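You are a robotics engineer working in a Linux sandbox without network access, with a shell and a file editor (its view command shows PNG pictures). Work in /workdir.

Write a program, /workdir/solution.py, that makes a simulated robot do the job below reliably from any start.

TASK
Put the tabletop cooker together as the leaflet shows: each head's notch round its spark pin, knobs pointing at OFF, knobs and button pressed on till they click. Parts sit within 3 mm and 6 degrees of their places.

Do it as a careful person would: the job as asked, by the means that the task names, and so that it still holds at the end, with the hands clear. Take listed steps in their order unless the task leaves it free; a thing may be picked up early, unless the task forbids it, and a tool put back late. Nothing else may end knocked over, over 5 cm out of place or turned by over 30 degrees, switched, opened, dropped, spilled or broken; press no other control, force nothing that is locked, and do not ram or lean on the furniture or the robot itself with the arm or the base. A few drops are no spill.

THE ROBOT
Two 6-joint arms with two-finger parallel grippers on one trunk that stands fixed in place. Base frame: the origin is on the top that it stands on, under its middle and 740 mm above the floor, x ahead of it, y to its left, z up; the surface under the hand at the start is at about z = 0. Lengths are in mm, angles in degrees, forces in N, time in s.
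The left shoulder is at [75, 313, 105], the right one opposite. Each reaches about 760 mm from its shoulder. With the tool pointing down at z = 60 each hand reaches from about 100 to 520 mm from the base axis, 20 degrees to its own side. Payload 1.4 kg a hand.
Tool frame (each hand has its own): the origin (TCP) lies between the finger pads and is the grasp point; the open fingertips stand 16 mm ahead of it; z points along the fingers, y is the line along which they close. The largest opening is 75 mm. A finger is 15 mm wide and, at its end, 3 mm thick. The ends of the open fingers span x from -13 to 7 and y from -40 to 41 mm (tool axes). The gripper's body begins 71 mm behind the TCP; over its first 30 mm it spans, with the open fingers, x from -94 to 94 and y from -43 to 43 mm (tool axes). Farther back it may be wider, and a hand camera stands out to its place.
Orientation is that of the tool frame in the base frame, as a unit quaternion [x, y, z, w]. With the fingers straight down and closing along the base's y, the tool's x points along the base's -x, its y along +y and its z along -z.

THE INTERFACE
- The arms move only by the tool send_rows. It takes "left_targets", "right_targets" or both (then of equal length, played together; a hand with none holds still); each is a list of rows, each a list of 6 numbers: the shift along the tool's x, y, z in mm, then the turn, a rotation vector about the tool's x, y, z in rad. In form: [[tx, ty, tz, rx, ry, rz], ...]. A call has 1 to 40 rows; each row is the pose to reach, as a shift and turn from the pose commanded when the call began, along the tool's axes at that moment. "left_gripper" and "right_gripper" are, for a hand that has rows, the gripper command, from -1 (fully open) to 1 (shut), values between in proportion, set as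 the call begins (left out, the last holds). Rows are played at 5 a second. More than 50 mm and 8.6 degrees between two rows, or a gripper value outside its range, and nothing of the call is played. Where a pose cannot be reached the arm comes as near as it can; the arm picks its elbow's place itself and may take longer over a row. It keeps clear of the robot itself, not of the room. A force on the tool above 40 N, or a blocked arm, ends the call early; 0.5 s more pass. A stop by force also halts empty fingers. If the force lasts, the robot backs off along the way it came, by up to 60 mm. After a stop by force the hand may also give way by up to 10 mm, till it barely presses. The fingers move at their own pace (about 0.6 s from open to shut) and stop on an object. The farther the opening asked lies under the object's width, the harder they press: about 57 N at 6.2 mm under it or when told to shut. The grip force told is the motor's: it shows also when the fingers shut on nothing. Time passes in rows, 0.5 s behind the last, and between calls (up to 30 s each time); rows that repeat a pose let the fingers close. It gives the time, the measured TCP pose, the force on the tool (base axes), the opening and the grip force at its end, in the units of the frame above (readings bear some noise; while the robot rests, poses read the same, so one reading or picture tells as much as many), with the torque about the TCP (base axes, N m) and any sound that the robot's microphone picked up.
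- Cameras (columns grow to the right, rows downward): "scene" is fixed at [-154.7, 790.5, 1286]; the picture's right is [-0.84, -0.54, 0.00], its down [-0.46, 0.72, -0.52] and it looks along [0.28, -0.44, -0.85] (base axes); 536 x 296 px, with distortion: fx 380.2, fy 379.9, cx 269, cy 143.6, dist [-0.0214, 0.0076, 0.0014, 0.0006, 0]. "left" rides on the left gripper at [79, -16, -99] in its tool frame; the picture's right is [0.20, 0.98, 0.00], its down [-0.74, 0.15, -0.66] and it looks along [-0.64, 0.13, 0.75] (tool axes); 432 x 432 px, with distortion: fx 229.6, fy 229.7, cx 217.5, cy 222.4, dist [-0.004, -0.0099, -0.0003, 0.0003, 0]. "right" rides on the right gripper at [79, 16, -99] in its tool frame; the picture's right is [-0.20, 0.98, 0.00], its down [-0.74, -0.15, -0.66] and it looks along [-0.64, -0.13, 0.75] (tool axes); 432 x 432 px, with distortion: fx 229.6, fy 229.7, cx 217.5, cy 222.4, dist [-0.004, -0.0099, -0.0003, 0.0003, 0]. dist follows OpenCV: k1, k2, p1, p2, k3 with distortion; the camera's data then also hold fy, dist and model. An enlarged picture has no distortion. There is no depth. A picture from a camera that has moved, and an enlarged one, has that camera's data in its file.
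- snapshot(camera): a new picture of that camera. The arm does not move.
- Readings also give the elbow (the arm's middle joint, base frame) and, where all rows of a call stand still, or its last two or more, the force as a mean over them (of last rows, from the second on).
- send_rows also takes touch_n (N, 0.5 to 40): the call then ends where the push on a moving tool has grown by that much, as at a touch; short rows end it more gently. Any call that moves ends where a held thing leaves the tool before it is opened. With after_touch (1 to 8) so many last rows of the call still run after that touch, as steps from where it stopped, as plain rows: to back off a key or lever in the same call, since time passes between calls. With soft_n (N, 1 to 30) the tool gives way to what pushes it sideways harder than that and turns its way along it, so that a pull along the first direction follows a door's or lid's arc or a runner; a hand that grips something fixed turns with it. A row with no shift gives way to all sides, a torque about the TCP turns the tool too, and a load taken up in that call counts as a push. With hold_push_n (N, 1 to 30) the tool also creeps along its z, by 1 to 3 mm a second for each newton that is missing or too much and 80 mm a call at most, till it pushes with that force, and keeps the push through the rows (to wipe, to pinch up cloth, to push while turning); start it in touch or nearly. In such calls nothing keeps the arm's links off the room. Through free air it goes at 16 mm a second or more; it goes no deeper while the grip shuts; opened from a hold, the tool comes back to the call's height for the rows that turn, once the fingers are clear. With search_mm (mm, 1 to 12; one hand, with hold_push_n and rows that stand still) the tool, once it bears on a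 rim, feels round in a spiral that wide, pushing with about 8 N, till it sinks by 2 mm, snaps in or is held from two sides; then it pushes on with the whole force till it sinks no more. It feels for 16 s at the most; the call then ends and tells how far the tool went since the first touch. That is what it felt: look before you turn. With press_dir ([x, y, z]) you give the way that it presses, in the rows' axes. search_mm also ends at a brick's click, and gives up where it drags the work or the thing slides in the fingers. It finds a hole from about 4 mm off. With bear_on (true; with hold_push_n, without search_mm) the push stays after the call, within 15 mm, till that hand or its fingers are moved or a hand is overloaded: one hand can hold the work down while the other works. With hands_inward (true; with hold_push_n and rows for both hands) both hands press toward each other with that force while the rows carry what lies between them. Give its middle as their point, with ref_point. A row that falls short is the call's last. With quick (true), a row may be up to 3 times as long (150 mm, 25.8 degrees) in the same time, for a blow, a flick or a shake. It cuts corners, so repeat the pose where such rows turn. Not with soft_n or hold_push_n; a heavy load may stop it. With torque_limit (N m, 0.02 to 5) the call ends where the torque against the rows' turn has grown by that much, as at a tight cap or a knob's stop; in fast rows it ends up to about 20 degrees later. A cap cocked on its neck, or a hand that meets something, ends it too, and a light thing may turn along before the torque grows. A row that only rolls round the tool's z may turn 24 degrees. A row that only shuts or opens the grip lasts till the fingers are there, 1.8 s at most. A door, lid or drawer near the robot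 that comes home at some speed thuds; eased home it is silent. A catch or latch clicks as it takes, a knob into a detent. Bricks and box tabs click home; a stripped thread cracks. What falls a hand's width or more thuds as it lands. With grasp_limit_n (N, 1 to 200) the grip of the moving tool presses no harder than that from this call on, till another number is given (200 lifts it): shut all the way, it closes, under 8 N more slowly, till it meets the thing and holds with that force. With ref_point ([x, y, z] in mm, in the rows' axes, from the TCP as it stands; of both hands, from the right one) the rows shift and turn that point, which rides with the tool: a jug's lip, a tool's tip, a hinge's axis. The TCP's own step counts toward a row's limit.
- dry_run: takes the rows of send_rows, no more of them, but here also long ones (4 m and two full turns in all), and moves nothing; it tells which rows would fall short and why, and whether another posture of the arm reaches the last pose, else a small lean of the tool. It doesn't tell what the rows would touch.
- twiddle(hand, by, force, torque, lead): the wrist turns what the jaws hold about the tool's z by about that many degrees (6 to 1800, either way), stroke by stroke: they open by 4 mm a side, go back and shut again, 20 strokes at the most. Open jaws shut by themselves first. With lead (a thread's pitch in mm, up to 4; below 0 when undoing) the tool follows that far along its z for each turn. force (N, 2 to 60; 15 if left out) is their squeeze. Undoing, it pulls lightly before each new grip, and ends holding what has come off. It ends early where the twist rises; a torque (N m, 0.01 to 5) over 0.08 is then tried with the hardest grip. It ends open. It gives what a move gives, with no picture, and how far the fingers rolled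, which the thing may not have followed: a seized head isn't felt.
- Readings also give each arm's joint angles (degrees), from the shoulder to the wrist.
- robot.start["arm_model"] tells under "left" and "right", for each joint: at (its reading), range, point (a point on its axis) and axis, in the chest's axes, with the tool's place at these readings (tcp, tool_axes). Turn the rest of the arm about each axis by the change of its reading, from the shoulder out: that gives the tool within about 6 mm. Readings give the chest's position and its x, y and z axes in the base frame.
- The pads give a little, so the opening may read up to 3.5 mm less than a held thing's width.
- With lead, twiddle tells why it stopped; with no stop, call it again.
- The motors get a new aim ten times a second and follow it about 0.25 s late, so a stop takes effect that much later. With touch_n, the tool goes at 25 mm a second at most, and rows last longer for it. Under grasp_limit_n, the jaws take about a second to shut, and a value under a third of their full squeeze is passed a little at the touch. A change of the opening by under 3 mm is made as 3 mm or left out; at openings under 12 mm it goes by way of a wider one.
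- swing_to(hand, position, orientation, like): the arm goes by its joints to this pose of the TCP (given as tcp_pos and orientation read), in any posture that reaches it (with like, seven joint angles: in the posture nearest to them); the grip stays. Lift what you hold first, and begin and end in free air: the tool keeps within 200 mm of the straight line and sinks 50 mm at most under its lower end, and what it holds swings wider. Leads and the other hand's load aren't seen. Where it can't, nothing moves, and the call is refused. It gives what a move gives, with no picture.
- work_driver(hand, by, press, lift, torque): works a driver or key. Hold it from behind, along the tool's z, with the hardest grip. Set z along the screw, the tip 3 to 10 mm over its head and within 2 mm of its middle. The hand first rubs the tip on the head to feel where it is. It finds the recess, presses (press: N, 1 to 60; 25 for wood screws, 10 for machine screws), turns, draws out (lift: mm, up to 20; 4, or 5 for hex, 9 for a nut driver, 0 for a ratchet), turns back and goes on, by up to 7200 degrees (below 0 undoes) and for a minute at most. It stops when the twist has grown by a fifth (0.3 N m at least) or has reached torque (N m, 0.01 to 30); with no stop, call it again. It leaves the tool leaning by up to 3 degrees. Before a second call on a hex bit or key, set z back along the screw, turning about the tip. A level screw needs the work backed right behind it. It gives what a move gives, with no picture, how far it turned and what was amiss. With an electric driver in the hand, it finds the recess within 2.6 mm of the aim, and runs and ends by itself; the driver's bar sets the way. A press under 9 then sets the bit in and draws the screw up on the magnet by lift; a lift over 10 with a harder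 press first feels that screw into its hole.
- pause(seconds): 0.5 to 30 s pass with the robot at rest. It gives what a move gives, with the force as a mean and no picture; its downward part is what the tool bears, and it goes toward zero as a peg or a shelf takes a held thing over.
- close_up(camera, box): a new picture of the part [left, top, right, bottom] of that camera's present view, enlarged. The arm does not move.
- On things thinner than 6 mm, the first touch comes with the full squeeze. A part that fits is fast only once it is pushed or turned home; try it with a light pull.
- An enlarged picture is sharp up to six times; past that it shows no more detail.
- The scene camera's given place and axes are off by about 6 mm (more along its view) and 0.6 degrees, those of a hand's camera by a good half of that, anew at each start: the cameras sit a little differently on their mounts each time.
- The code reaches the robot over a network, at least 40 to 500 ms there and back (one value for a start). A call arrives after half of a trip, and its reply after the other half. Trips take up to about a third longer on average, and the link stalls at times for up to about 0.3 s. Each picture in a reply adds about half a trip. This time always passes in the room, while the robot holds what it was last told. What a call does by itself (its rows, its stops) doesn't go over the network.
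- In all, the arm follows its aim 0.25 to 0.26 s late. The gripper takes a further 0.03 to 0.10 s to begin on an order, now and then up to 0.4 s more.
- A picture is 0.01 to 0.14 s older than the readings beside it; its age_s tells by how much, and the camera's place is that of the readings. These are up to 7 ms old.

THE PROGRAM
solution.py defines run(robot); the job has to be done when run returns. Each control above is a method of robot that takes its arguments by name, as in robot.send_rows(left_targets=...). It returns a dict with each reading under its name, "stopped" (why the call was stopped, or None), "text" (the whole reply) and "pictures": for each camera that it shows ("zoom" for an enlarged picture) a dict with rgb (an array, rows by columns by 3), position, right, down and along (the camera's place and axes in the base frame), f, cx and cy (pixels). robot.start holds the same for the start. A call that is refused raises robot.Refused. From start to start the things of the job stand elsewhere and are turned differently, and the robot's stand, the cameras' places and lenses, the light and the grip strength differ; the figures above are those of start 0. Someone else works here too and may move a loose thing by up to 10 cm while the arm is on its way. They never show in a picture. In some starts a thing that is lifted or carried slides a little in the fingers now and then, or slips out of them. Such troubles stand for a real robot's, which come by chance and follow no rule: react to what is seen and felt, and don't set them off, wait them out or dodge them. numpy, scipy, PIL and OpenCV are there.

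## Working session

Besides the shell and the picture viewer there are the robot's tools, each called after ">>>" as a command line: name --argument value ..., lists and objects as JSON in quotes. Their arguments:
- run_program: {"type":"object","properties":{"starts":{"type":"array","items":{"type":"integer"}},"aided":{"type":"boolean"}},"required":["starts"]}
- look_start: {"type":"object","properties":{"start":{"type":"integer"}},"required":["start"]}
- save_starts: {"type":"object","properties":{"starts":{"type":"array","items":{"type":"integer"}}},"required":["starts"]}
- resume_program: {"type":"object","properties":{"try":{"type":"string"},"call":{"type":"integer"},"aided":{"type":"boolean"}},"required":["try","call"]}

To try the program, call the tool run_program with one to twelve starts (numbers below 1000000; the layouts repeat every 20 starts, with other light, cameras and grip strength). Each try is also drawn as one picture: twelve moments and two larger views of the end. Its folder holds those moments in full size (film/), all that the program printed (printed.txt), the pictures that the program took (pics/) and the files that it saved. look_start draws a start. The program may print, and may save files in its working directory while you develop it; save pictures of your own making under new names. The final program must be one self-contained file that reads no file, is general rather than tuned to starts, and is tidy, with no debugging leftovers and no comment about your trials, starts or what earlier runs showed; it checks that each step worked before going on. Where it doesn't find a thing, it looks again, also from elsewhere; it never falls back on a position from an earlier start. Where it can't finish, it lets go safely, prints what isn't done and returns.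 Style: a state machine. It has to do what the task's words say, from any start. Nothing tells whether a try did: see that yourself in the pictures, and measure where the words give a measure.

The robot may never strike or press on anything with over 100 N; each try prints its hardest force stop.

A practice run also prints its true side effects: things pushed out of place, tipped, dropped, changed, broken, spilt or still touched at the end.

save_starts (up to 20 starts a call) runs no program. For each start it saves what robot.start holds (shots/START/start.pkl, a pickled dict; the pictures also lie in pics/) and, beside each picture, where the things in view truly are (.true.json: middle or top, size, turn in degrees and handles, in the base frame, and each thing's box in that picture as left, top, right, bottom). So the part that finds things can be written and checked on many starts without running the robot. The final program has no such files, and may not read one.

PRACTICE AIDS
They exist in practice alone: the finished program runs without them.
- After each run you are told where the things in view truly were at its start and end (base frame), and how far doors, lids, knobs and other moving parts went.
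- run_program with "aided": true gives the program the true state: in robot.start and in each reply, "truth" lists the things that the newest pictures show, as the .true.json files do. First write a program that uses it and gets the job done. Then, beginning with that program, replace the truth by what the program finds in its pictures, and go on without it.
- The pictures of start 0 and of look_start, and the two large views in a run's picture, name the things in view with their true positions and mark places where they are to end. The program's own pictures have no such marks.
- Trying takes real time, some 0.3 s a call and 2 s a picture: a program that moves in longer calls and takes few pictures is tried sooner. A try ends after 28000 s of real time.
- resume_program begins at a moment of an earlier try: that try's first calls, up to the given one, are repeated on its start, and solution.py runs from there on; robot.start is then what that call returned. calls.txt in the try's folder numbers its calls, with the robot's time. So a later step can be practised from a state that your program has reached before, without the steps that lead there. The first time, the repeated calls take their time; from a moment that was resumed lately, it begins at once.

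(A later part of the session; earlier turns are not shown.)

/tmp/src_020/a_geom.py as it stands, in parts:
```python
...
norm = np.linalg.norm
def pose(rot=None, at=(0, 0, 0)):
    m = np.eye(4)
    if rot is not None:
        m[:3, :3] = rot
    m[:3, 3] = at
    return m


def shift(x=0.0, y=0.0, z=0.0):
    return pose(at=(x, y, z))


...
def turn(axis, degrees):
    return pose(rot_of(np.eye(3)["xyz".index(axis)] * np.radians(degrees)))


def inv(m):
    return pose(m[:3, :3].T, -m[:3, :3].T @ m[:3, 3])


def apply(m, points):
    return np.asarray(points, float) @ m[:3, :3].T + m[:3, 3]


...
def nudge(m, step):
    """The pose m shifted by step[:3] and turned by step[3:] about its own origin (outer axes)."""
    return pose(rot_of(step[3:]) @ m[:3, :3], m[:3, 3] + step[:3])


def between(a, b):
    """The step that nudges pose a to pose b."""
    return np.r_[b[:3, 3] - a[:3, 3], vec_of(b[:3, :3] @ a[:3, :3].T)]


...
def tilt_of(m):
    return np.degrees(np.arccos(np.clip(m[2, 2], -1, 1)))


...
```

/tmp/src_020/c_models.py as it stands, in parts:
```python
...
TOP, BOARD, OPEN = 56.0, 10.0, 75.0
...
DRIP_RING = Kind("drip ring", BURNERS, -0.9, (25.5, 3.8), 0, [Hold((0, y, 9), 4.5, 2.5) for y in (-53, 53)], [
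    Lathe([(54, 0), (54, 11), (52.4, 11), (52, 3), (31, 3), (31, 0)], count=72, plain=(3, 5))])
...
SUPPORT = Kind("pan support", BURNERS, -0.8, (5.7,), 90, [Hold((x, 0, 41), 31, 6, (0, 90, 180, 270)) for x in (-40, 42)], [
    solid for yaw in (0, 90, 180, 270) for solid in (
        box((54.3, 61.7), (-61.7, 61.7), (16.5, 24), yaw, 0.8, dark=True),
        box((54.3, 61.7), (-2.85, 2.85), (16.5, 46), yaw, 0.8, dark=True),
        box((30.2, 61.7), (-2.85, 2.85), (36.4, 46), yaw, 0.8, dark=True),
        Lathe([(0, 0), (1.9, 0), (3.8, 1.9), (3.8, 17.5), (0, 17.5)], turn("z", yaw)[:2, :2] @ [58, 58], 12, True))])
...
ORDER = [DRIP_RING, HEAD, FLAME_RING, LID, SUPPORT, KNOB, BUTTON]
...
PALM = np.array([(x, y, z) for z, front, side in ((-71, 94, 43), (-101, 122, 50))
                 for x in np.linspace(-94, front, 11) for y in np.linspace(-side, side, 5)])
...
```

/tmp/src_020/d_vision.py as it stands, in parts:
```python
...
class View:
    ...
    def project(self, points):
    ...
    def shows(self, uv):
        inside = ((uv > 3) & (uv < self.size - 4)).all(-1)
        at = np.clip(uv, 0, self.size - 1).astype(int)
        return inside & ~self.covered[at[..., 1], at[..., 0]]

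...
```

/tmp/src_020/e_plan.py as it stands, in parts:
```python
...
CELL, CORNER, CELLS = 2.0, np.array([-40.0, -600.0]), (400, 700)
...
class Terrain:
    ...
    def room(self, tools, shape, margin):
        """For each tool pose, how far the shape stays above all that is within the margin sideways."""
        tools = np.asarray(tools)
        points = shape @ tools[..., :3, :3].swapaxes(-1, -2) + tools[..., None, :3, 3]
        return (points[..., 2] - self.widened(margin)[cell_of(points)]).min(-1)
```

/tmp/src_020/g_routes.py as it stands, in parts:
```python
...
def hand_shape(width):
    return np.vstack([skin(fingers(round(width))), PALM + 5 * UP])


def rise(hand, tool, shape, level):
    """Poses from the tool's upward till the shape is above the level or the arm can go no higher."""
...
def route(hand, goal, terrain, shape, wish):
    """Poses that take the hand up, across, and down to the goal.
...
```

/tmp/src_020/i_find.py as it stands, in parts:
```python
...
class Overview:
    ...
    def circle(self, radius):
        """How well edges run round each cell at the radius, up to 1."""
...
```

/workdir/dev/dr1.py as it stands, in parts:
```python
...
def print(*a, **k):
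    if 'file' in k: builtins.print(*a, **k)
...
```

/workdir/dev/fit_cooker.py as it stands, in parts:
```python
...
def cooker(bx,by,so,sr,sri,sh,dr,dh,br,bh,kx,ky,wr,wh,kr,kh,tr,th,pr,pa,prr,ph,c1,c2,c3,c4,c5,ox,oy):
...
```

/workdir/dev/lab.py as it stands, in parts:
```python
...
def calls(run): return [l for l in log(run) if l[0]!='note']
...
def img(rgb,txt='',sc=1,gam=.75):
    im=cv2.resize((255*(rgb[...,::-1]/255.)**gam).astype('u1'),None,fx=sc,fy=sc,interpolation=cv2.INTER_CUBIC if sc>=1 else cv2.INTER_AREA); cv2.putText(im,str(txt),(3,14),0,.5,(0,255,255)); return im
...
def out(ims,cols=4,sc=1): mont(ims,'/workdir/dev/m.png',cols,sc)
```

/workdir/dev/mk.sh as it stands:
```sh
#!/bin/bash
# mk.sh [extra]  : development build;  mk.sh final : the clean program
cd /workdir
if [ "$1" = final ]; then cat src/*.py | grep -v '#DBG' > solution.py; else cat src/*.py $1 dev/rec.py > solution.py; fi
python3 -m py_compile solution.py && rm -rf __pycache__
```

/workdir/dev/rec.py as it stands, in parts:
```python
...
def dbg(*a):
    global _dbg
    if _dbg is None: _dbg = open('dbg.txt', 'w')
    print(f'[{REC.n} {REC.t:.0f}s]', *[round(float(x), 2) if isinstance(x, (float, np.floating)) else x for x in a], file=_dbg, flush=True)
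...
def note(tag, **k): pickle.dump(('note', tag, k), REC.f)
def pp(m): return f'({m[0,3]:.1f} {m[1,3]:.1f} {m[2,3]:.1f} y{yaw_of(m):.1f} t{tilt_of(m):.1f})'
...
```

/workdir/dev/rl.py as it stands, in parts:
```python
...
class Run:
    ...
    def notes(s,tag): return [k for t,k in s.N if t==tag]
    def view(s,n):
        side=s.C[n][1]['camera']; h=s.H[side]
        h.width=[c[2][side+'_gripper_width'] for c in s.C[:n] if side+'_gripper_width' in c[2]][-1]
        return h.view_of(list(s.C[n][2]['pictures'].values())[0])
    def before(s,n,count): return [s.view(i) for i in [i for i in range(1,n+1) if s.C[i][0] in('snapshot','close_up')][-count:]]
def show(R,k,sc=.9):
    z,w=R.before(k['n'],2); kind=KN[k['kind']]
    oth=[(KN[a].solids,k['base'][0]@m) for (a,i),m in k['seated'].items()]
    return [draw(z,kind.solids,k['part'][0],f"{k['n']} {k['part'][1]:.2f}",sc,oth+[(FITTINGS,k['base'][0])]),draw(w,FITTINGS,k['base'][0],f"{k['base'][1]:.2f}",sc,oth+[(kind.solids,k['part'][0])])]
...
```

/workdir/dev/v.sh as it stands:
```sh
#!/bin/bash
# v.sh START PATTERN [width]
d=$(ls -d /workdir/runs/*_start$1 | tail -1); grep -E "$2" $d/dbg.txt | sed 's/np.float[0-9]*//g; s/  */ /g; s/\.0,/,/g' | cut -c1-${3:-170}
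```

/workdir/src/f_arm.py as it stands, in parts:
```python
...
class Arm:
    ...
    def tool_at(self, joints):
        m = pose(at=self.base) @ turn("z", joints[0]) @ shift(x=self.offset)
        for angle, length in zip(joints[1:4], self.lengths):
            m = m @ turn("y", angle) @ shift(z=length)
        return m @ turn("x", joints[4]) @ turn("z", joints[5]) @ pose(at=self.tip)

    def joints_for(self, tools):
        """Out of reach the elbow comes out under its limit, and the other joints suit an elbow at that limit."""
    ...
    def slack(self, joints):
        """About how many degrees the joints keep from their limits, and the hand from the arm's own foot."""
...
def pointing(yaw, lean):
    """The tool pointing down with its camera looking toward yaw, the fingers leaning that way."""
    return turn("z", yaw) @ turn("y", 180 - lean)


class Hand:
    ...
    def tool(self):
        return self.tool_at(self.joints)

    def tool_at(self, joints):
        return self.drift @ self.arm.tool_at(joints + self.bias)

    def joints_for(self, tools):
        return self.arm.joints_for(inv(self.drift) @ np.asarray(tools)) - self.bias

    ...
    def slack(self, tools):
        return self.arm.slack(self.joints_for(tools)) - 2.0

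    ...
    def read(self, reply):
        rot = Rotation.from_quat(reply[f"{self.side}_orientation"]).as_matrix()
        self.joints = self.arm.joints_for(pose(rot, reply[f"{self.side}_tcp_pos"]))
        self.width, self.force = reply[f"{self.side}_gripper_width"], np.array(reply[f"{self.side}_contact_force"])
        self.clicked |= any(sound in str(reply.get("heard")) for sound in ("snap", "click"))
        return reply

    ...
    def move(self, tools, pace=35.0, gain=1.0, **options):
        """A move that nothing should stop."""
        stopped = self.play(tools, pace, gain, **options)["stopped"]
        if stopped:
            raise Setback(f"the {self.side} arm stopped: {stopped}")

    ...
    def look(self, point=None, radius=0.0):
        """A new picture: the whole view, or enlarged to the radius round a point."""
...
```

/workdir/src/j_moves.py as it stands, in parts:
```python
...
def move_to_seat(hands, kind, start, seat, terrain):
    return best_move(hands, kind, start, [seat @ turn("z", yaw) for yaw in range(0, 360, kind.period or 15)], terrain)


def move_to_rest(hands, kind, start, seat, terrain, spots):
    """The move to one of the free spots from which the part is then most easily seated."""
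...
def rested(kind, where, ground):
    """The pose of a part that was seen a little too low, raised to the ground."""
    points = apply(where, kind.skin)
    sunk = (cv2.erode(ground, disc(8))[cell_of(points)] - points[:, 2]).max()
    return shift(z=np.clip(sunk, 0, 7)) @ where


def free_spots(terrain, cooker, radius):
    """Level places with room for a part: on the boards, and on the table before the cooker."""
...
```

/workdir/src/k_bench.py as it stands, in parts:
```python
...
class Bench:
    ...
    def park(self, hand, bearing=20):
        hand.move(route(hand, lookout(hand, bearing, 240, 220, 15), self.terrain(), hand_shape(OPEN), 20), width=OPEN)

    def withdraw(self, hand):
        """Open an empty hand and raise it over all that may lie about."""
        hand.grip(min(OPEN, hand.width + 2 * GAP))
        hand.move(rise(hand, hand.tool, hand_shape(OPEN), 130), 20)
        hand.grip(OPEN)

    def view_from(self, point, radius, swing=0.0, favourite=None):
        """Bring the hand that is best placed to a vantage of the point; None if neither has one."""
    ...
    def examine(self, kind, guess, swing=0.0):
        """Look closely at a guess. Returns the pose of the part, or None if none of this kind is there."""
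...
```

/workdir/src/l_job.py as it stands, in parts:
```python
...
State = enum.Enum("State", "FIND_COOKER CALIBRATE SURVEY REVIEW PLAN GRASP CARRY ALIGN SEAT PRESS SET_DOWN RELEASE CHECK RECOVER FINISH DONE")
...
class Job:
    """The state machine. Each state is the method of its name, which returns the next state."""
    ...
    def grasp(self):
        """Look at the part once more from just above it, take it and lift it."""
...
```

View /workdir/dev/m.png

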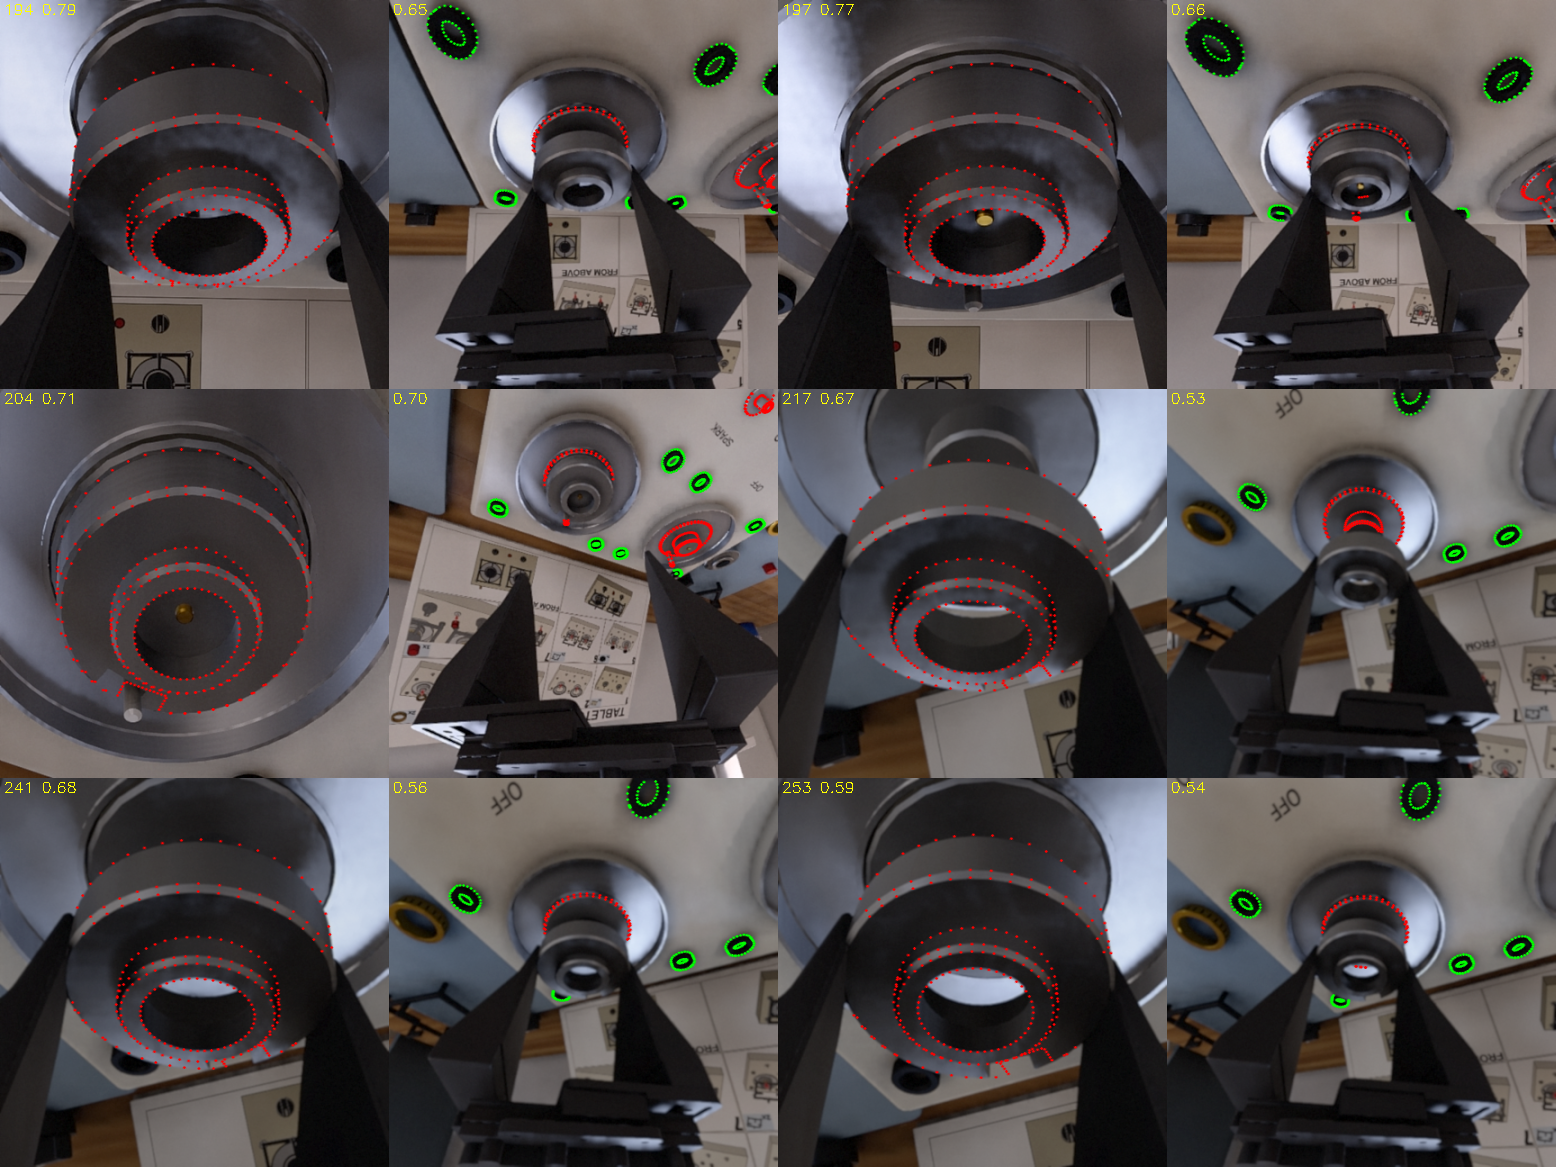

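```bash
cd /workdir/dev; export OMP_NUM_THREADS=1; cat > /tmp/a.py <<'EOF'
from rl import *
R=Run('115'); h=R.H['left']; h.read(R.C[557][2])
print(R.C[557][2]['text'][-600:])
rows=R.C[558][1]['left_targets']; o=h.arm.tool_at(h.joints)
for r in rows:
    t=o@nudge(np.eye(4),np.array(r)); print(t[:3,3].round(), h.arm.joints_for(t).round())
print([ (i,R.C[i][2].get('time_s')) for i in range(555,561)])
ims=[img(v.rgb) for v in R.before(568,2)]+[img(R.start['pictures']['scene']['rgb'],sc=1.45)]
out(ims,3)
EOF
PYTHONPATH=. python3 /tmp/a.py; cd ..; dev/v.sh 105 'examine lid|again|SETBACK|plan lid|CHECK (lid|flame)|lowered' 200 | tail -42
```

```text
[83 128s] examine lid (296.0 378.0 9.0 y0.0 t0.0) [((0.91), '(298.1 379.1 8.2 y-0.0 t1.6)'), ((0.91), '(298.1 379.1 8.2 y-0.0 t1.6)')]
[85 131s] again [((0.91), '(298.1 379.1 8.2 y-0.0 t1.6)'), ((0.91), '(298.1 379.1 8.2 y-0.0 t1.6)'), ((0.91), '(298.1 379.1 8.3 y-0.3 t1.6)'), ((0.91), '(298.1 379.1 8.2 y-0.0 t1.6)'), ((0.91), '(298.
[103 169s] examine lid (512.0 -262.0 9.0 y0.0 t0.0) [((0.53), '(509.9 -257.7 20.2 y2.9 t20.4)'), ((0.53), '(513.3 -256.9 15.9 y-0.2 t19.5)')]
[105 172s] again [((0.51), '(509.9 -257.7 20.2 y2.9 t20.4)'), ((0.51), '(513.3 -256.9 15.9 y-0.2 t19.5)'), ((0.49), '(513.2 -256.9 16.0 y-0.4 t19.5)'), ((0.48), '(512.2 -256.7 17.0 y-0.4 t18.7)'), ((0
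[107 175s] examine lid (706.0 320.0 9.0 y0.0 t0.0) [((0.51), '(688.1 335.8 27.9 y-0.0 t35.0)'), ((0.15), '(702.8 296.1 -1.4 y-0.3 t27.2)')]
[109 177s] again [((0.34), '(688.1 335.8 27.9 y-0.0 t35.0)'), ((0.13), '(702.8 296.1 -1.4 y-0.3 t27.2)'), ((0.12), '(699.3 296.1 2.0 y0.1 t23.8)'), ((0.11), '(705.2 336.9 24.5 y-0.1 t4.9)'), ((0.11), 
[111 182s] examine lid (414.0 152.0 56.0 y0.0 t0.0) [((0.43), '(411.2 154.3 75.4 y0.6 t1.3)'), ((0.42), '(411.1 154.3 75.5 y0.1 t1.1)')]
[114 189s] examine lid (422.0 -6.0 56.0 y0.0 t0.0) [((0.38), '(426.0 -8.9 49.4 y0.3 t20.7)'), ((0.37), '(408.9 -13.4 71.7 y-0.0 t0.6)')]
[141 223s] lowered [ 2.7 0.7 -0.9 0.3 -0.4 -0. ] [4.6 4.3 3.9] []
[176 264s] lowered [ 0.4 -0.8 -0.1 -0.1 -0.3 0. ] [ 4.4 -1.5 3.5] []
[209 301s] lowered [ 1.1 0.3 -0.6 0.2 -0.4 0.2] [3.3 2.6 2.1] []
[245 345s] lowered [-0.1 -1.1 -1.1 0. -0.4 0.1] [ 3.4 -1.3 6. ] []
[279 383s] lowered [ 2. 0.2 -0.2 0.5 -0.5 0. ] [-0.9 -0.5 2.4] []
[288 390s] CHECK flame ring 0 [ 1.4 -0.2 -0.2 0.1 -0.3 0.3] 1
[308 417s] lowered [ 0.6 -0.6 -0. -0.1 -0.6 -0. ] [ 3.8 -1.1 4.5] []
[317 424s] CHECK flame ring 1 [ 0.6 -0.3 0.4 -0.1 -0.1 -0.2] 1
[317 424s] SETBACK a lid is not in view
[362 484s] examine lid (518.0 -256.0 9.0 y0.0 t0.0) [((0.76), '(525.5 -254.1 2.8 y0.1 t24.4)'), ((0.55), '(512.6 -260.4 19.0 y2.9 t22.2)')]
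[364 486s] again [((0.75), '(525.5 -254.1 2.8 y0.1 t24.4)'), ((0.5), '(512.6 -260.4 19.0 y2.9 t22.2)'), ((0.49), '(513.0 -259.5 17.3 y0.0 t19.3)'), ((0.49), '(513.0 -259.6 17.4 y-0.0 t19.4)'), ((0.38)
[367 489s] RECHECK flame ring 1 [ 0.7 -0.4 0.5 -0.1 -0.2 0.1] 1
[371 494s] RECHECK flame ring 0 [ 1.3 0.2 0.2 -0.3 -0.3 -0.1] 1
[377 500s] plan lid 0 (525.5 -254.1 2.8 y0.1 t24.4) right cost 9.57 9.57 hold (0, 0, 9.5) lean 35 cant 0 goal (424.7 -3.2 81.0 y30.6 t0.0) [[5, 49, 43, 79, 0, 4], [40, 21, 76, 50, 4, 7]]
[407 537s] lowered [ 5.8 5. 6.3 1.4 -1.3 0.3] [1.2 1.2 3.7] []
[417 547s] lowered [ 6.4 4.9 6.1 1.4 -1.8 0.3] [1.7 1.8 3.8] []
[424 554s] lowered [ 3.7 3. 5.4 1. -1.2 0.1] [3.5 3.2 6.1] []
[424 554s] SETBACK the lid does not go down
[437 571s] examine lid (396.0 -182.0 10.0 y19.6 t0.0) [((0.92), '(403.6 -181.4 7.8 y19.6 t1.1)'), ((0.92), '(403.6 -181.4 7.8 y19.6 t1.1)')]
[439 574s] again [((0.91), '(403.6 -181.4 7.8 y19.6 t1.1)'), ((0.91), '(403.6 -181.4 7.8 y19.6 t1.1)'), ((0.91), '(403.6 -181.4 7.8 y19.6 t1.1)'), ((0.91), '(403.6 -181.4 7.8 y19.4 t1.1)'), ((0.91), '
[439 574s] plan lid 0 (403.6 -181.4 7.8 y19.6 t1.1) right cost 4.72 4.72 hold (0, 0, 9.5) lean 20 cant 0 goal (424.7 -3.2 81.0 y30.6 t0.0) [[18, 15, 95, 52, -2, -2], [39, 36, 48, 77, 1, 7]]
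[463 601s] lowered [ 1.8 -0.1 -1.5 0. -0.3 0.1] [3.2 3.6 5.6] []
[472 608s] CHECK lid 0 [ 0.3 -0.9 0.2 -0.1 0. 0.2] 1
[476 615s] RECHECK flame ring 1 [ 0.9 -0.1 0.5 -0.1 -0. 0.1] 1
[483 624s] plan lid 1 (298.1 379.1 8.2 y-0.0 t1.6) left cost 3.75 3.75 hold (0, 0, 9.5) lean 5 cant 0 goal (423.0 152.7 81.0 y-29.4 t0.0) [[21, 1, 110, 59, 2, 3], [-22, 27, 61, 81, 1, -10]]
[505 653s] lowered [-0.2 -0.8 -1. -0. -0.6 0.1] [ 3.3 -1.5 6.2] []
[515 660s] CHECK lid 1 [ 0.7 -0.5 0.8 0.1 1.1 0.1] 1
[542 694s] lowered [ 0.1 0.2 1. 0.6 -0.8 -0. ] [4.3 5.1 2.8] []
[574 736s] lowered [-0.8 -0.5 0.2 -0.1 -0.2 -0.3] [ 4.3 -2. 4.3] []
[616 783s] lowered [-0.1 -0.1 0.4 0.3 -0. 0.1] [3.1 3.6 6.2] []
[652 827s] lowered [-0.2 -0.4 0.4 -0.2 -0.1 0.2] [ 3. -1.5 6.4] []
[686 867s] lowered [-0.8 -0.6 2.2 -0.1 -0.1 0.1] [ 3.3 -1.9 8. ] []
[714 891s] RECHECK lid 1 [ 0.3 -0.7 0.5 -0.1 0.7 0. ] 1
[717 894s] RECHECK lid 0 [-0.1 0.3 0.5 0. -0. -0. ] 1Traceback (most recent call last):
  File "/tmp/a.py", line 1, in <module>
    from rl import *
  File "/workdir/dev/rl.py", line 1, in <module>
    from lab import *
  File "/workdir/dev/lab.py", line 3, in <module>
    from mont import mont
  File "/workdir/dev/mont.py", line 1, in <module>
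    import sys,cv2,numpy as np,glob,os
ModuleNotFoundError: No module named 'cv2'
```

View /workdir/dev/m.png

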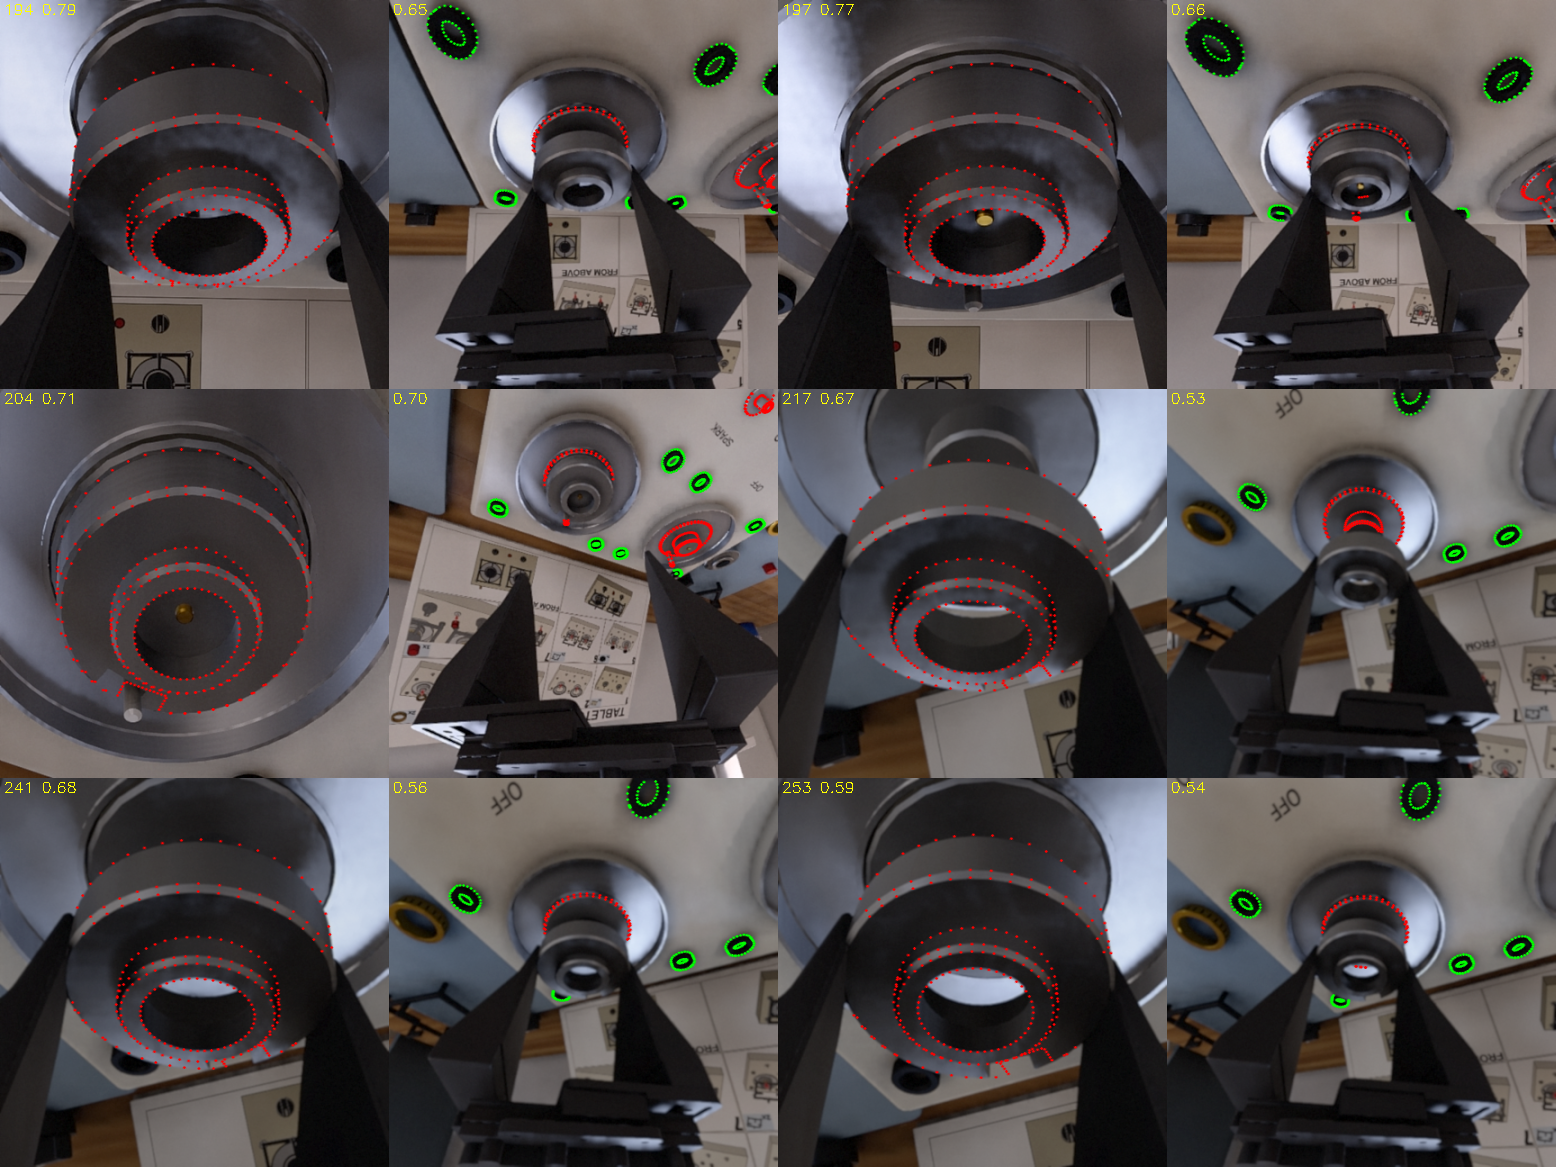

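```bash
cd /workdir/dev; cat > py <<'EOF'
#!/bin/bash
export OMP_NUM_THREADS=1 OPENBLAS_NUM_THREADS=1 PYTHONPATH=$PYTHONPATH:/workdir/dev
cd /workdir/dev; exec python3 "$@"
EOF
chmod +x py; cat >> /tmp/a.py <<'EOF'
R=Run('105')
ims+=[img(R.view(n).rgb,n) for n in (103,105)]+sum([show(R,min(R.notes('sight'),key=lambda k:abs(k['n']-int(n))),1) for n in (406,)],[])
out(ims,4,.8)
EOF
./py /tmp/a.py;  awk -F'[][ ]' '$2>=377 && $2<=424' ../runs/022_start105/dbg.txt | sed 's/np.float[0-9]*//g; s/  */ /g' | cut -c1-130 | grep -v '=='
```

```text
width: 11.1
left_grasp_force: 60.4
left_joint angles: [-15.9, 61.8, 0.0, 29.5, 76.6, 78.1, -22.7]
left_elbow: [302.9, 368.9, 230.0]
right_tcp_pos: [280.7, -386.6, 229.6]
right_orientation: [0.152, 0.972, -0.038, 0.177]
right_contact_force: [-0.2, 0.6, 0.4]
right_torque: [0.0, -0.02, -0.01]
right_gripper_width: 75.0
right_grasp_force: 0.1
right_joint angles: [-20.7, -12.2, 0.0, 91.0, 80.4, 90.2, -3.0]
right_elbow: [27.0, -286.9, 362.9]
left joints allow a turn about the tool's z of: [90.0, -140.0]
chest position: [0.2, -0.1, 105.1]
chest axes: [[1.0, 0.0, 0.0], [0.0, 1.0, 0.0], [0.0, 0.0, 1.0]]
[555. 423.  50.] [16. 60. 17. 90. 12. 23.]
[555. 423.  65.] [16. 60. 14. 92. 12. 23.]
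[556. 423.  84.] [16. 56. 17. 90. 12. 23.]
[556. 423. 103.] [16. 55. 15. 91. 12. 23.]
[556. 423. 113.] [16. 54. 14. 92. 12. 23.]
[536. 447. 115.] [20. 50. 21. 91. 15. 30.]
[512. 468. 117.] [24. 46. 29. 90. 18. 36.]
[488. 486. 118.] [27. 41. 36. 89. 21. 43.]
[462. 500. 118.] [31. 37. 43. 88. 24. 50.]
[435. 510. 118.] [35. 32. 51. 87. 27. 57.]
[409. 517. 116.] [39. 28. 58. 86. 30. 63.]
[382. 520. 113.] [42. 24. 66. 85. 33. 70.]
[382. 520.  98.] [42. 24. 69. 82. 33. 70.]
[382. 520.  78.] [42. 24. 73. 77. 33. 70.]
[382. 520.  63.] [43. 24. 76. 74. 33. 70.]
[382. 520.  53.] [43. 25. 78. 72. 33. 70.]
[(555, 584.1), (556, 585.0), (557, 586.0), (558, 589.8), (559, 593.3), (560, 594.1)]
[377 500s] rival 0.58 0.84 [ 0.9 -1.2 -0.8 1.1 -0. 0. ]
[377 500s] sight drip ring (39.9 -78.4 -0.8 y-0.1 t0.1) 0.84 210 | cooker [ 1.4 -1.8 0.9 -0.3 -0.3 0.1] 0.79 399
[377 500s] RECHECK drip ring 0 [-0.1 -0.4 0.1 -0.1 -0.1 -0.1] 1
[377 500s] plan lid 0 (525.5 -254.1 2.8 y0.1 t24.4) right cost 9.57 9.57 hold (0, 0, 9.5) lean 35 cant 0 goal (424.7 -3.2 81.0 y30
[383 510s] pre [ 0.5 -0.4 0.6 -0. -0. 0. ] 0.68 151
[386 514s] at [ 0.9 0.4 0.5 0.1 0.3 -0.1] [ 0.3 -0.5 0.6]
[387 515s] width 50.8 54.4
[391 520s] sight lid (40.9 -76.4 48.5 y30.5 t2.9) 0.56 110 | cooker [-0. 0.6 -0.2 0.1 -0.3 -0.2] 0.7 345
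[391 520s] held [-2.1 0. 0.5 -0.4 1.8 0.3] way [ -0.1 -1.4 -23.6 0.8 -2.8 -0. ] 50.8
[394 523s] sight lid (37.9 -76.3 38.1 y30.7 t2.6) 0.5 101 | cooker [ 1.7 -0.1 -0.8 -0.1 -0.1 -0.5] 0.69 273
[394 523s] held [ 1.1 -0.3 -0.1 0.8 -2. -0.6] way [ 2.8 -1.6 -13.2 -0.5 2.6 -0. ] 50.8
[397 526s] sight lid (37.3 -78.3 40.5 y30.3 t0.7) 0.5 100 | cooker [ 1.7 0. -1. -0.2 -0.1 -0.4] 0.68 304
[397 526s] held [ 0.9 0.4 -1.5 -0.4 0.5 0.3] way [ 3.4 0.3 -15.6 -0.2 -0.6 0. ] 50.8
[400 528s] sight lid (41.2 -76.9 38.4 y30.0 t0.1) 0.46 99 | cooker [ 1.2 -0.8 -0.3 0.1 -0.2 -0.3] 0.7 305
[400 528s] held [ 0.5 0.2 -0.8 -0.2 0.3 0.2] way [ -0.5 -1. -13.5 0.1 -0. 0. ] 50.8
[403 531s] sight lid (38.1 -78.3 35.2 y30.3 t0.2) 0.43 99 | cooker [ 1. -0. -1. -0.2 -0.1 -0.4] 0.69 275
[403 531s] held [ 1.2 0.7 -1.6 0.3 0.2 -0.2] way [ 2.5 0.4 -10.3 0.1 -0.1 0. ] 50.8
[406 534s] sight lid (39.4 -78.3 38.5 y30.4 t0.1) 0.48 97 | cooker [ 1.4 -0.3 -1. -0.2 -0.1 -0.4] 0.7 277
[406 534s] held [ 0.7 0.2 -1. -0. 0.2 0. ] way [ 1.3 0.4 -13.6 -0.1 -0.1 0. ] 50.8
[407 537s] lowered [ 5.8 5. 6.3 1.4 -1.3 0.3] [1.2 1.2 3.7] []
[410 538s] sight lid (41.4 -77.2 36.2 y30.5 t0.2) 0.45 97 | cooker [ 1.4 -1. -0.4 0.2 -0.2 -0.3] 0.71 293
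[410 538s] held [-1. -0.5 1.4 -0.2 -0.5 0. ] way [ -0.7 -0.6 -11.3 -0. -0.2 -0. ] 50.8
[413 541s] sight lid (40.8 -79.5 37.1 y30.1 t0.5) 0.47 100 | cooker [ 0.7 0.2 -1. -0.1 -0.1 -0.3] 0.74 233
[413 541s] held [ 0.5 0.4 -0.7 0.3 -0. -0.1] way [ -0.1 1.5 -12.2 0. 0.5 -0. ] 50.8
[416 544s] sight lid (41.0 -77.3 37.0 y29.6 t0.3) 0.46 97 | cooker [ 0.4 -0.2 -1. -0.2 -0. -0.2] 0.7 267
[416 544s] held [ 0.1 0. -0. 0.2 -0. -0. ] way [ -0.3 -0.6 -12.1 0.1 0.3 -0. ] 50.8
[417 547s] lowered [ 6.4 4.9 6.1 1.4 -1.8 0.3] [1.7 1.8 3.8] []
[420 548s] sight lid (41.4 -77.1 37.2 y29.9 t0.6) 0.45 101 | cooker [ 1. -0.5 -0.7 0.1 -0.2 -0.2] 0.69 301
[420 548s] held [-0.6 -0.6 1. -0.6 -0.1 0.5] way [ -0.7 -0.8 -12.3 -0.5 -0.4 -0. ] 50.8
[423 551s] sight lid (40.1 -78.2 36.8 y29.9 t0.2) 0.47 98 | cooker [ 1. -0.5 -0.6 -0.2 0. -0.3] 0.7 260
[423 551s] held [ 0.5 0.5 -1.2 0.3 0.1 -0.2] way [ 0.5 0.3 -11.9 0. 0.2 -0. ] 50.8
[424 554s] lowered [ 3.7 3. 5.4 1. -1.2 0.1] [3.5 3.2 6.1] []
[424 554s] SETBACK the lid does not go down
```

View /workdir/dev/m.png

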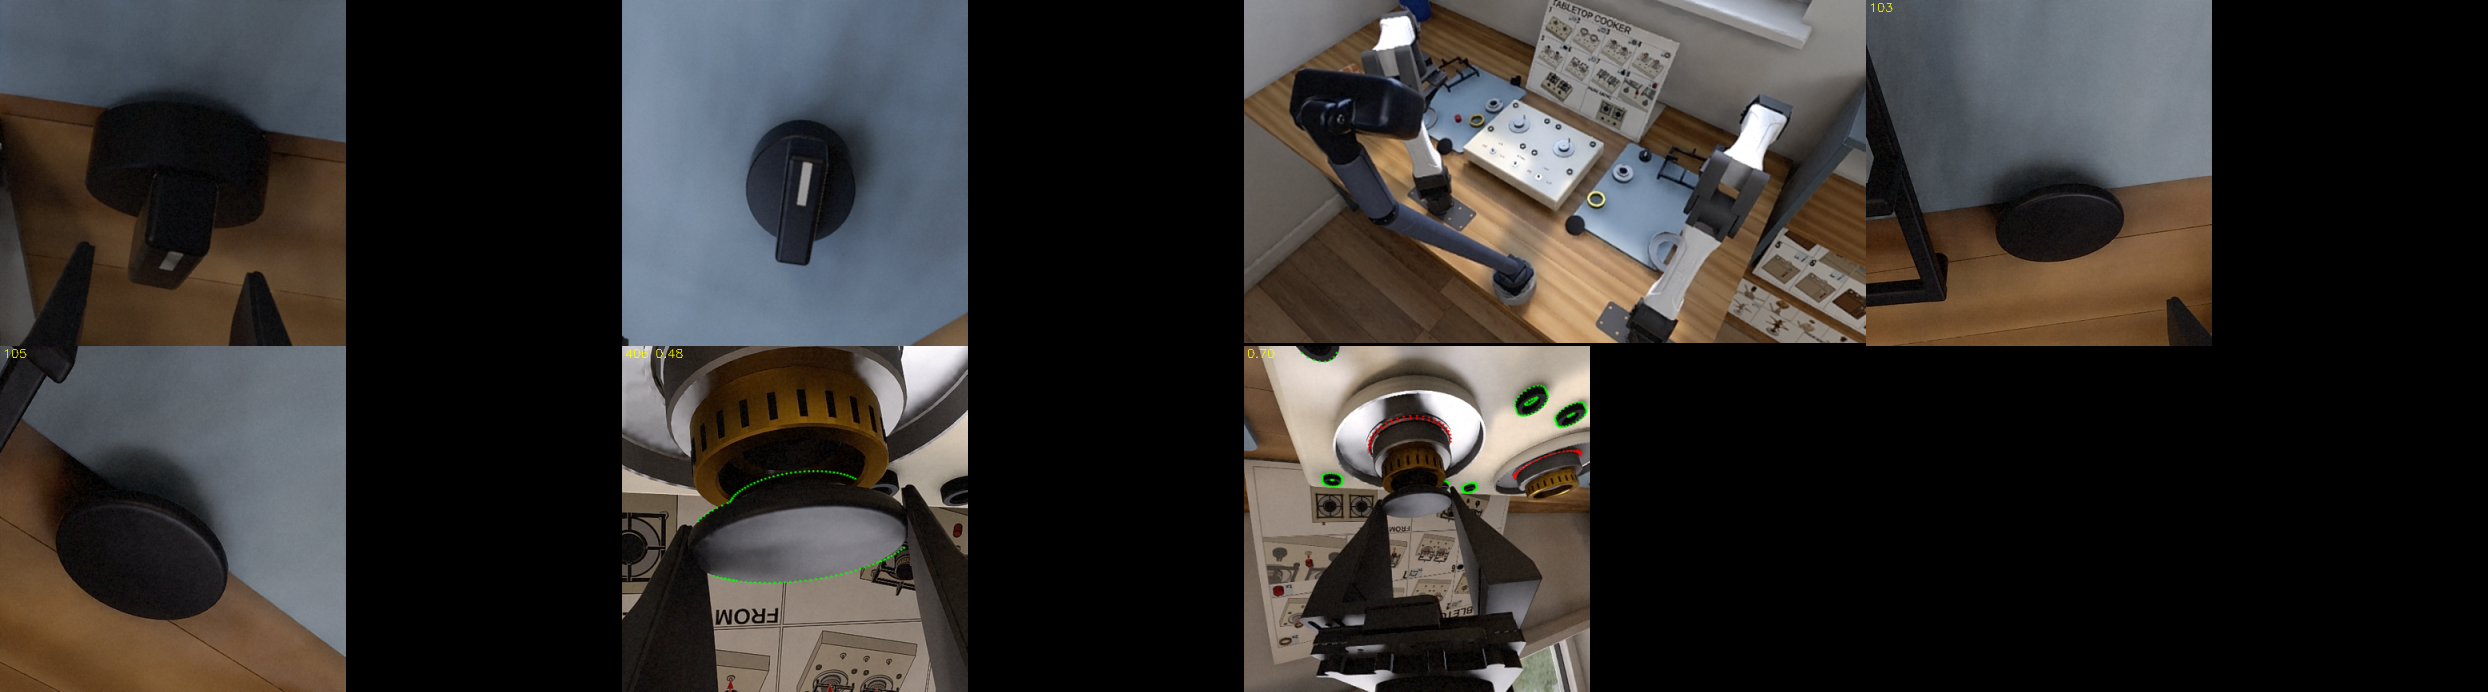

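```bash
cd /workdir/dev; ls ../runs/022_start115/film; cat > /tmp/a.py <<'EOF'
from rl import *
R=Run('115'); h=R.H['left']
print(R.C[558][2]['text'][:1200])
s=R.notes('survey')[0]; V=R.before(s['n'],s['count'])
t=h.tool_at(np.array([43,25,78,72,33,70.]))
P=apply(t,PALM); print(t[:3,3],P[P[:,2].argsort()[:4]])
ims=[]
for v in V:
    uv=v.project(P)
    if v.shows(uv).mean()>.5:
        im=img(v.rgb)
        for u in uv: cv2.circle(im,tuple(u.astype(int)),2,(0,0,255),-1)
        ims.append(im)
out(ims[:3],3)
EOF
./py /tmp/a.py
```

```text
00_0s.png
01_36s.png
02_64s.png
03_106s.png
04_137s.png
05_194s.png
06_242s.png
07_332s.png
08_411s.png
09_564s.png
10_660s.png
11_742s.png
time_s: 589.8
left_tcp_pos: [384.0, 520.0, 90.9]
left_orientation: [0.247, 0.923, -0.103, 0.276]
left_contact_force: [-4.4, -4.2, -2.1]
left_torque: [0.02, -0.07, 0.08]
left_gripper_width: 11.1
left_grasp_force: 60.0
left_joint angles: [-42.5, 21.8, 0.0, 87.3, 62.8, 56.6, -70.1]
left_elbow: [147.1, 379.9, 350.2]
right_tcp_pos: [280.8, -386.6, 229.5]
right_orientation: [0.153, 0.972, -0.039, 0.177]
right_contact_force: [0.0, 0.7, -0.5]
right_torque: [0.02, 0.0, 0.03]
right_gripper_width: 75.0
right_grasp_force: 0.0
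right_joint angles: [-20.8, -12.2, 0.0, 91.0, 80.4, 90.2, -3.0]
right_elbow: [27.0, -286.9, 362.9]
left joints allow a turn about the tool's z of: [40.0, -200.0]
chest position: [0.2, -0.1, 105.1]
chest axes: [[1.0, 0.0, 0.0], [0.0, 1.0, 0.0], [0.0, 0.0, 1.0]]
stops so far: 1, the hardest at 40 N
stopped in row 16 (left hand): the force on the tool passed its limit at 40 N (the readings are from after the stop); the commanded pose is now the measured one
[370.77 537.38  57.31] [[289.24 632.56  61.67]
 [278.7  613.82  61.81]
 [268.17 595.08  61.96]
 [257.64 576.34  62.11]]
```

View /workdir/dev/m.png

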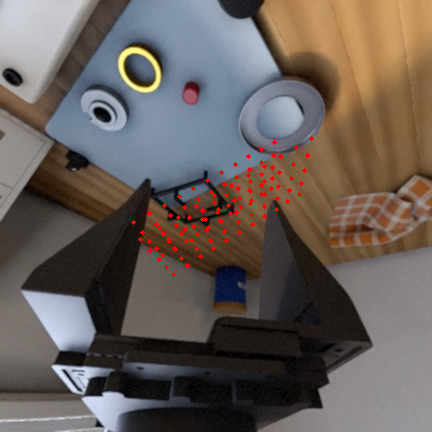

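View /workdir/runs/022_start115/film/10_660s.png

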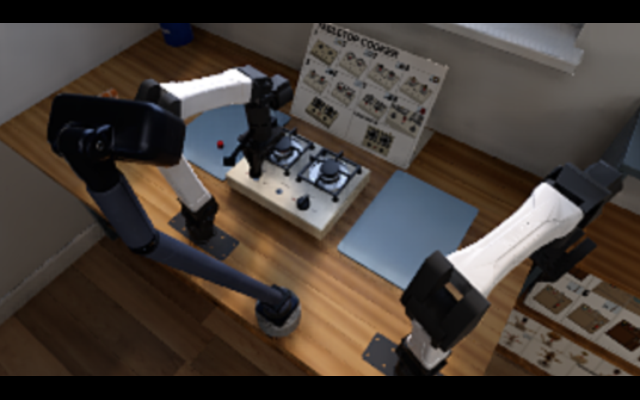

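```bash
cd /workdir/dev; cat > /tmp/a.py <<'EOF'
from rl import *
import glob
d=sorted(glob.glob('/workdir/runs/021_*'))[0].split('/')[-1]
C=calls(d)
for n,k,r in C[-40:]:
    if n=='snapshot': break
t=r['truth']; print(type(t)); print(str(t)[:1500])
EOF
./py /tmp/a.py; rm -rf /workdir/runs/00*/log.pkl.bak; df -h /workdir | tail -1
```

```text
<class 'list'>
[{'name': 'tabletop cooker', 'centre': [344.0, 76.0, 41.0], 'size': [320.0, 256.0, 81.0], 'yaw': -92.0, 'tilt': 0, 'foot_top_z': [0.0, 81.0]}, {'name': 'drip ring', 'centre': [369.0, -4.0, 62.0], 'size': [106.0, 106.0, 11.0], 'yaw': 28.0, 'tilt': 0, 'foot_top_z': [56.0, 67.0]}, {'name': 'burner head', 'centre': [413.0, 312.0, 20.0], 'size': [56.0, 56.0, 20.0], 'yaw': -115.0, 'tilt': 0, 'foot_top_z': [10.0, 30.0]}, {'name': 'flame ring', 'centre': [313.0, 329.0, 17.0], 'size': [45.0, 45.0, 14.0], 'yaw': 77.0, 'tilt': 0, 'foot_top_z': [10.0, 24.0]}, {'name': 'burner lid', 'centre': [208.0, 295.0, 14.0], 'size': [52.0, 52.0, 12.0], 'yaw': 27.0, 'tilt': 33, 'foot_top_z': [-10.0, 38.0]}, {'name': 'pan support', 'centre': [483.0, 528.0, 28.0], 'size': [124.0, 124.0, 46.0], 'yaw': 93.0, 'tilt': 3, 'foot_top_z': [0.0, 56.0]}, {'name': 'drip ring', 'centre': [400.0, -93.0, 57.0], 'size': [106.0, 106.0, 11.0], 'yaw': -3.0, 'tilt': 58, 'foot_top_z': [8.0, 107.0]}, {'name': 'burner head', 'centre': [413.0, -154.0, 20.0], 'size': [56.0, 56.0, 20.0], 'yaw': -65.0, 'tilt': 0, 'foot_top_z': [10.0, 30.0]}, {'name': 'flame ring', 'centre': [324.0, -153.0, 17.0], 'size': [45.0, 45.0, 14.0], 'yaw': 57.0, 'tilt': 0, 'foot_top_z': [10.0, 24.0]}, {'name': 'burner lid', 'centre': [216.0, -163.0, 16.0], 'size': [52.0, 52.0, 12.0], 'yaw': 124.0, 'tilt': 0, 'foot_top_z': [10.0, 22.0]}, {'name': 'pan support', 'centre': [466.0, -363.0, 28.0],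 'size': [124.0, 124.0, 46.0], 'yaw': 159.0, 'tilt': 3, 'foot_
/dev/vda        252G   21G   61G  26% /
```

```bash
cd /workdir/dev; cat > dr2.py <<'EOF'


import builtins
_rng = np.random.default_rng()
_TN = {'lid': 'burner lid', 'knob': 'cooker knob'}
def print(*a, **k):
    if 'file' in k: builtins.print(*a, **k)
def drop_one(self, part, tumble):
    bench, kind = self.bench, part.kind
    index = int(part.pose[1, 3] > bench.cooker[1, 3]) % len(kind.seats)
    self.step, self.part = (kind, index), part
    terrain, seat = bench.terrain(but=part), bench.cooker @ kind.seats[index]
    start = rested(kind, part.pose, bench.ground)
    self.move = move_to_seat(bench.hands, kind, start, seat, terrain)
    if self.move.cost > 15:
        self.move = move_to_rest(bench.hands, kind, start, seat, terrain, free_spots(terrain, bench.cooker, kind.radius))
    if self.move.hand is None: return
    hand, was = self.move.hand, part.pose
    self.grasp()
    others = [t['centre'] for t in REC.last.get('truth', []) if t['name'] == _TN.get(kind.name, kind.name)]
    load = apply(self.held, kind.skin)
    way = route(hand, shift(z=kind.hover) @ self.move.goal @ inv(self.held), bench.terrain(), np.vstack([hand_shape(hand.width), load]), 12 + norm(load, axis=1).max() / 7)
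    J = hand.joints_for([hand.tool] + way)
    T = [hand.tool_at(j) for a, b in zip(J, J[1:]) for j in np.linspace(a, b, 2 + int(norm(between(hand.tool_at(a), hand.tool_at(b))[:3]) / 30))[1:]]
    if tumble:
        up = rise(hand, hand.tool, np.zeros((1, 3)), 150)
        j = hand.joints_for(up[-1]); tip = pointing(j[0], _rng.uniform(50, 85)) @ turn('z', _rng.uniform(-110, 110))
        T = up + [pose(tip[:3, :3], up[-1][:3, 3] + [0, 0, 35])]; k = len(T); T = T + T[-1:] * 2
        if hand.slack(T[-1]) < 0 or bench.terrain().room(T[-1], hand_shape(OPEN), 10) < 15: T = up + up[-1:] * 2; k = len(up)
    else:
        near = [i for i, t in enumerate(T) if norm(t[:2, 3] - hand.tool[:2, 3]) < 100]
        k = _rng.integers(1, near[-1] + 2)
    hand.move(T[:k]); at = hand.tool @ self.held
    hand.move((T + T[-1:] * 2)[k:k + 2], width=min(OPEN, hand.width + 5)); self.held = None
    bench.withdraw(hand)
    ground, bench.ground = bench.ground, np.full(CELLS, 60.0)
    try:
        point, true, wides = np.r_[at[:2, 3], 20], None, []
        for radius, swing in ((70, 0), (110, 30), (110, -30)):
            h = bench.view_from(point, radius, swing, hand)
            if h is None: continue
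            h.look(); wides.append(REC.n)
            ts = [t for t in REC.last['truth'] if t['name'] == _TN.get(kind.name, kind.name)
                  and not any(p.kind is kind and norm(apply(p.pose, kind.middle)[:2] - t['centre'][:2]) < 15 for p in bench.loose)]
            if ts: true = min(ts, key=lambda t: norm(point - t['centre'])); break
        if true is None:
            dbg('DROP', tumble, kind.name, pp(at), 'GONE'); return
        c, looks = np.array(true['centre']), []
        part.pose = shift(*c) @ shift(z=-kind.height / 2); bench.loose.append(part); part.dead = True
        for swing in (0, 45, -45):
            h = bench.view_from(c, kind.radius, swing, hand)
            if h: h.look(c + _rng.uniform(-8, 8, 3), kind.radius + 32); looks.append(REC.n)
        bench.loose.remove(part)
        where = bench.examine(kind, shift(*c[:2], 9 if c[2] < 58 else 56) @ turn('z', true['yaw']))
        note('drop', kind=kind.name, at=at, was=was, true=true, wides=wides, looks=looks, found=where, tumble=tumble, parts=[(p.kind.name, p.pose) for p in bench.loose])
        dbg('DROP', tumble, kind.name, pp(at), 'true', true['centre'], true['tilt'], 'off', round(norm(c[:2] - at[:2, 3])), 'found', None if where is None else pp(where @ shift(*kind.middle)))
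        if where is not None and abs(tilt_of(where) - true['tilt']) < 8 and norm(apply(where, kind.middle) - c) < 12: part.pose, part.dead = where, False
        bench.loose.append(part)
    finally:
        bench.ground = ground
def review(self):
    for tumble in (0, 0, 1):
        for part in sorted(self.bench.loose, key=lambda p: _rng.random() - 2 * ORDER.index(p.kind) * 0 + 2 * (p.kind in (DRIP_RING, SUPPORT))):
            if getattr(part, 'dead', 0) or (tumble and part.kind is SUPPORT): continue
            try: drop_one(self, part, tumble)
            except Setback as e:
                dbg('SKIP', part.kind.name, e); self.held = None
                for h in self.bench.hands: self.bench.withdraw(h)
                part.dead = True
                if part not in self.bench.loose: self.bench.loose.append(part)
    for h in self.bench.hands: self.bench.park(h, 60)
    return State.DONE
Job.review = review
EOF
./mk.sh dev/dr2.py
```

```text
(no output)
```

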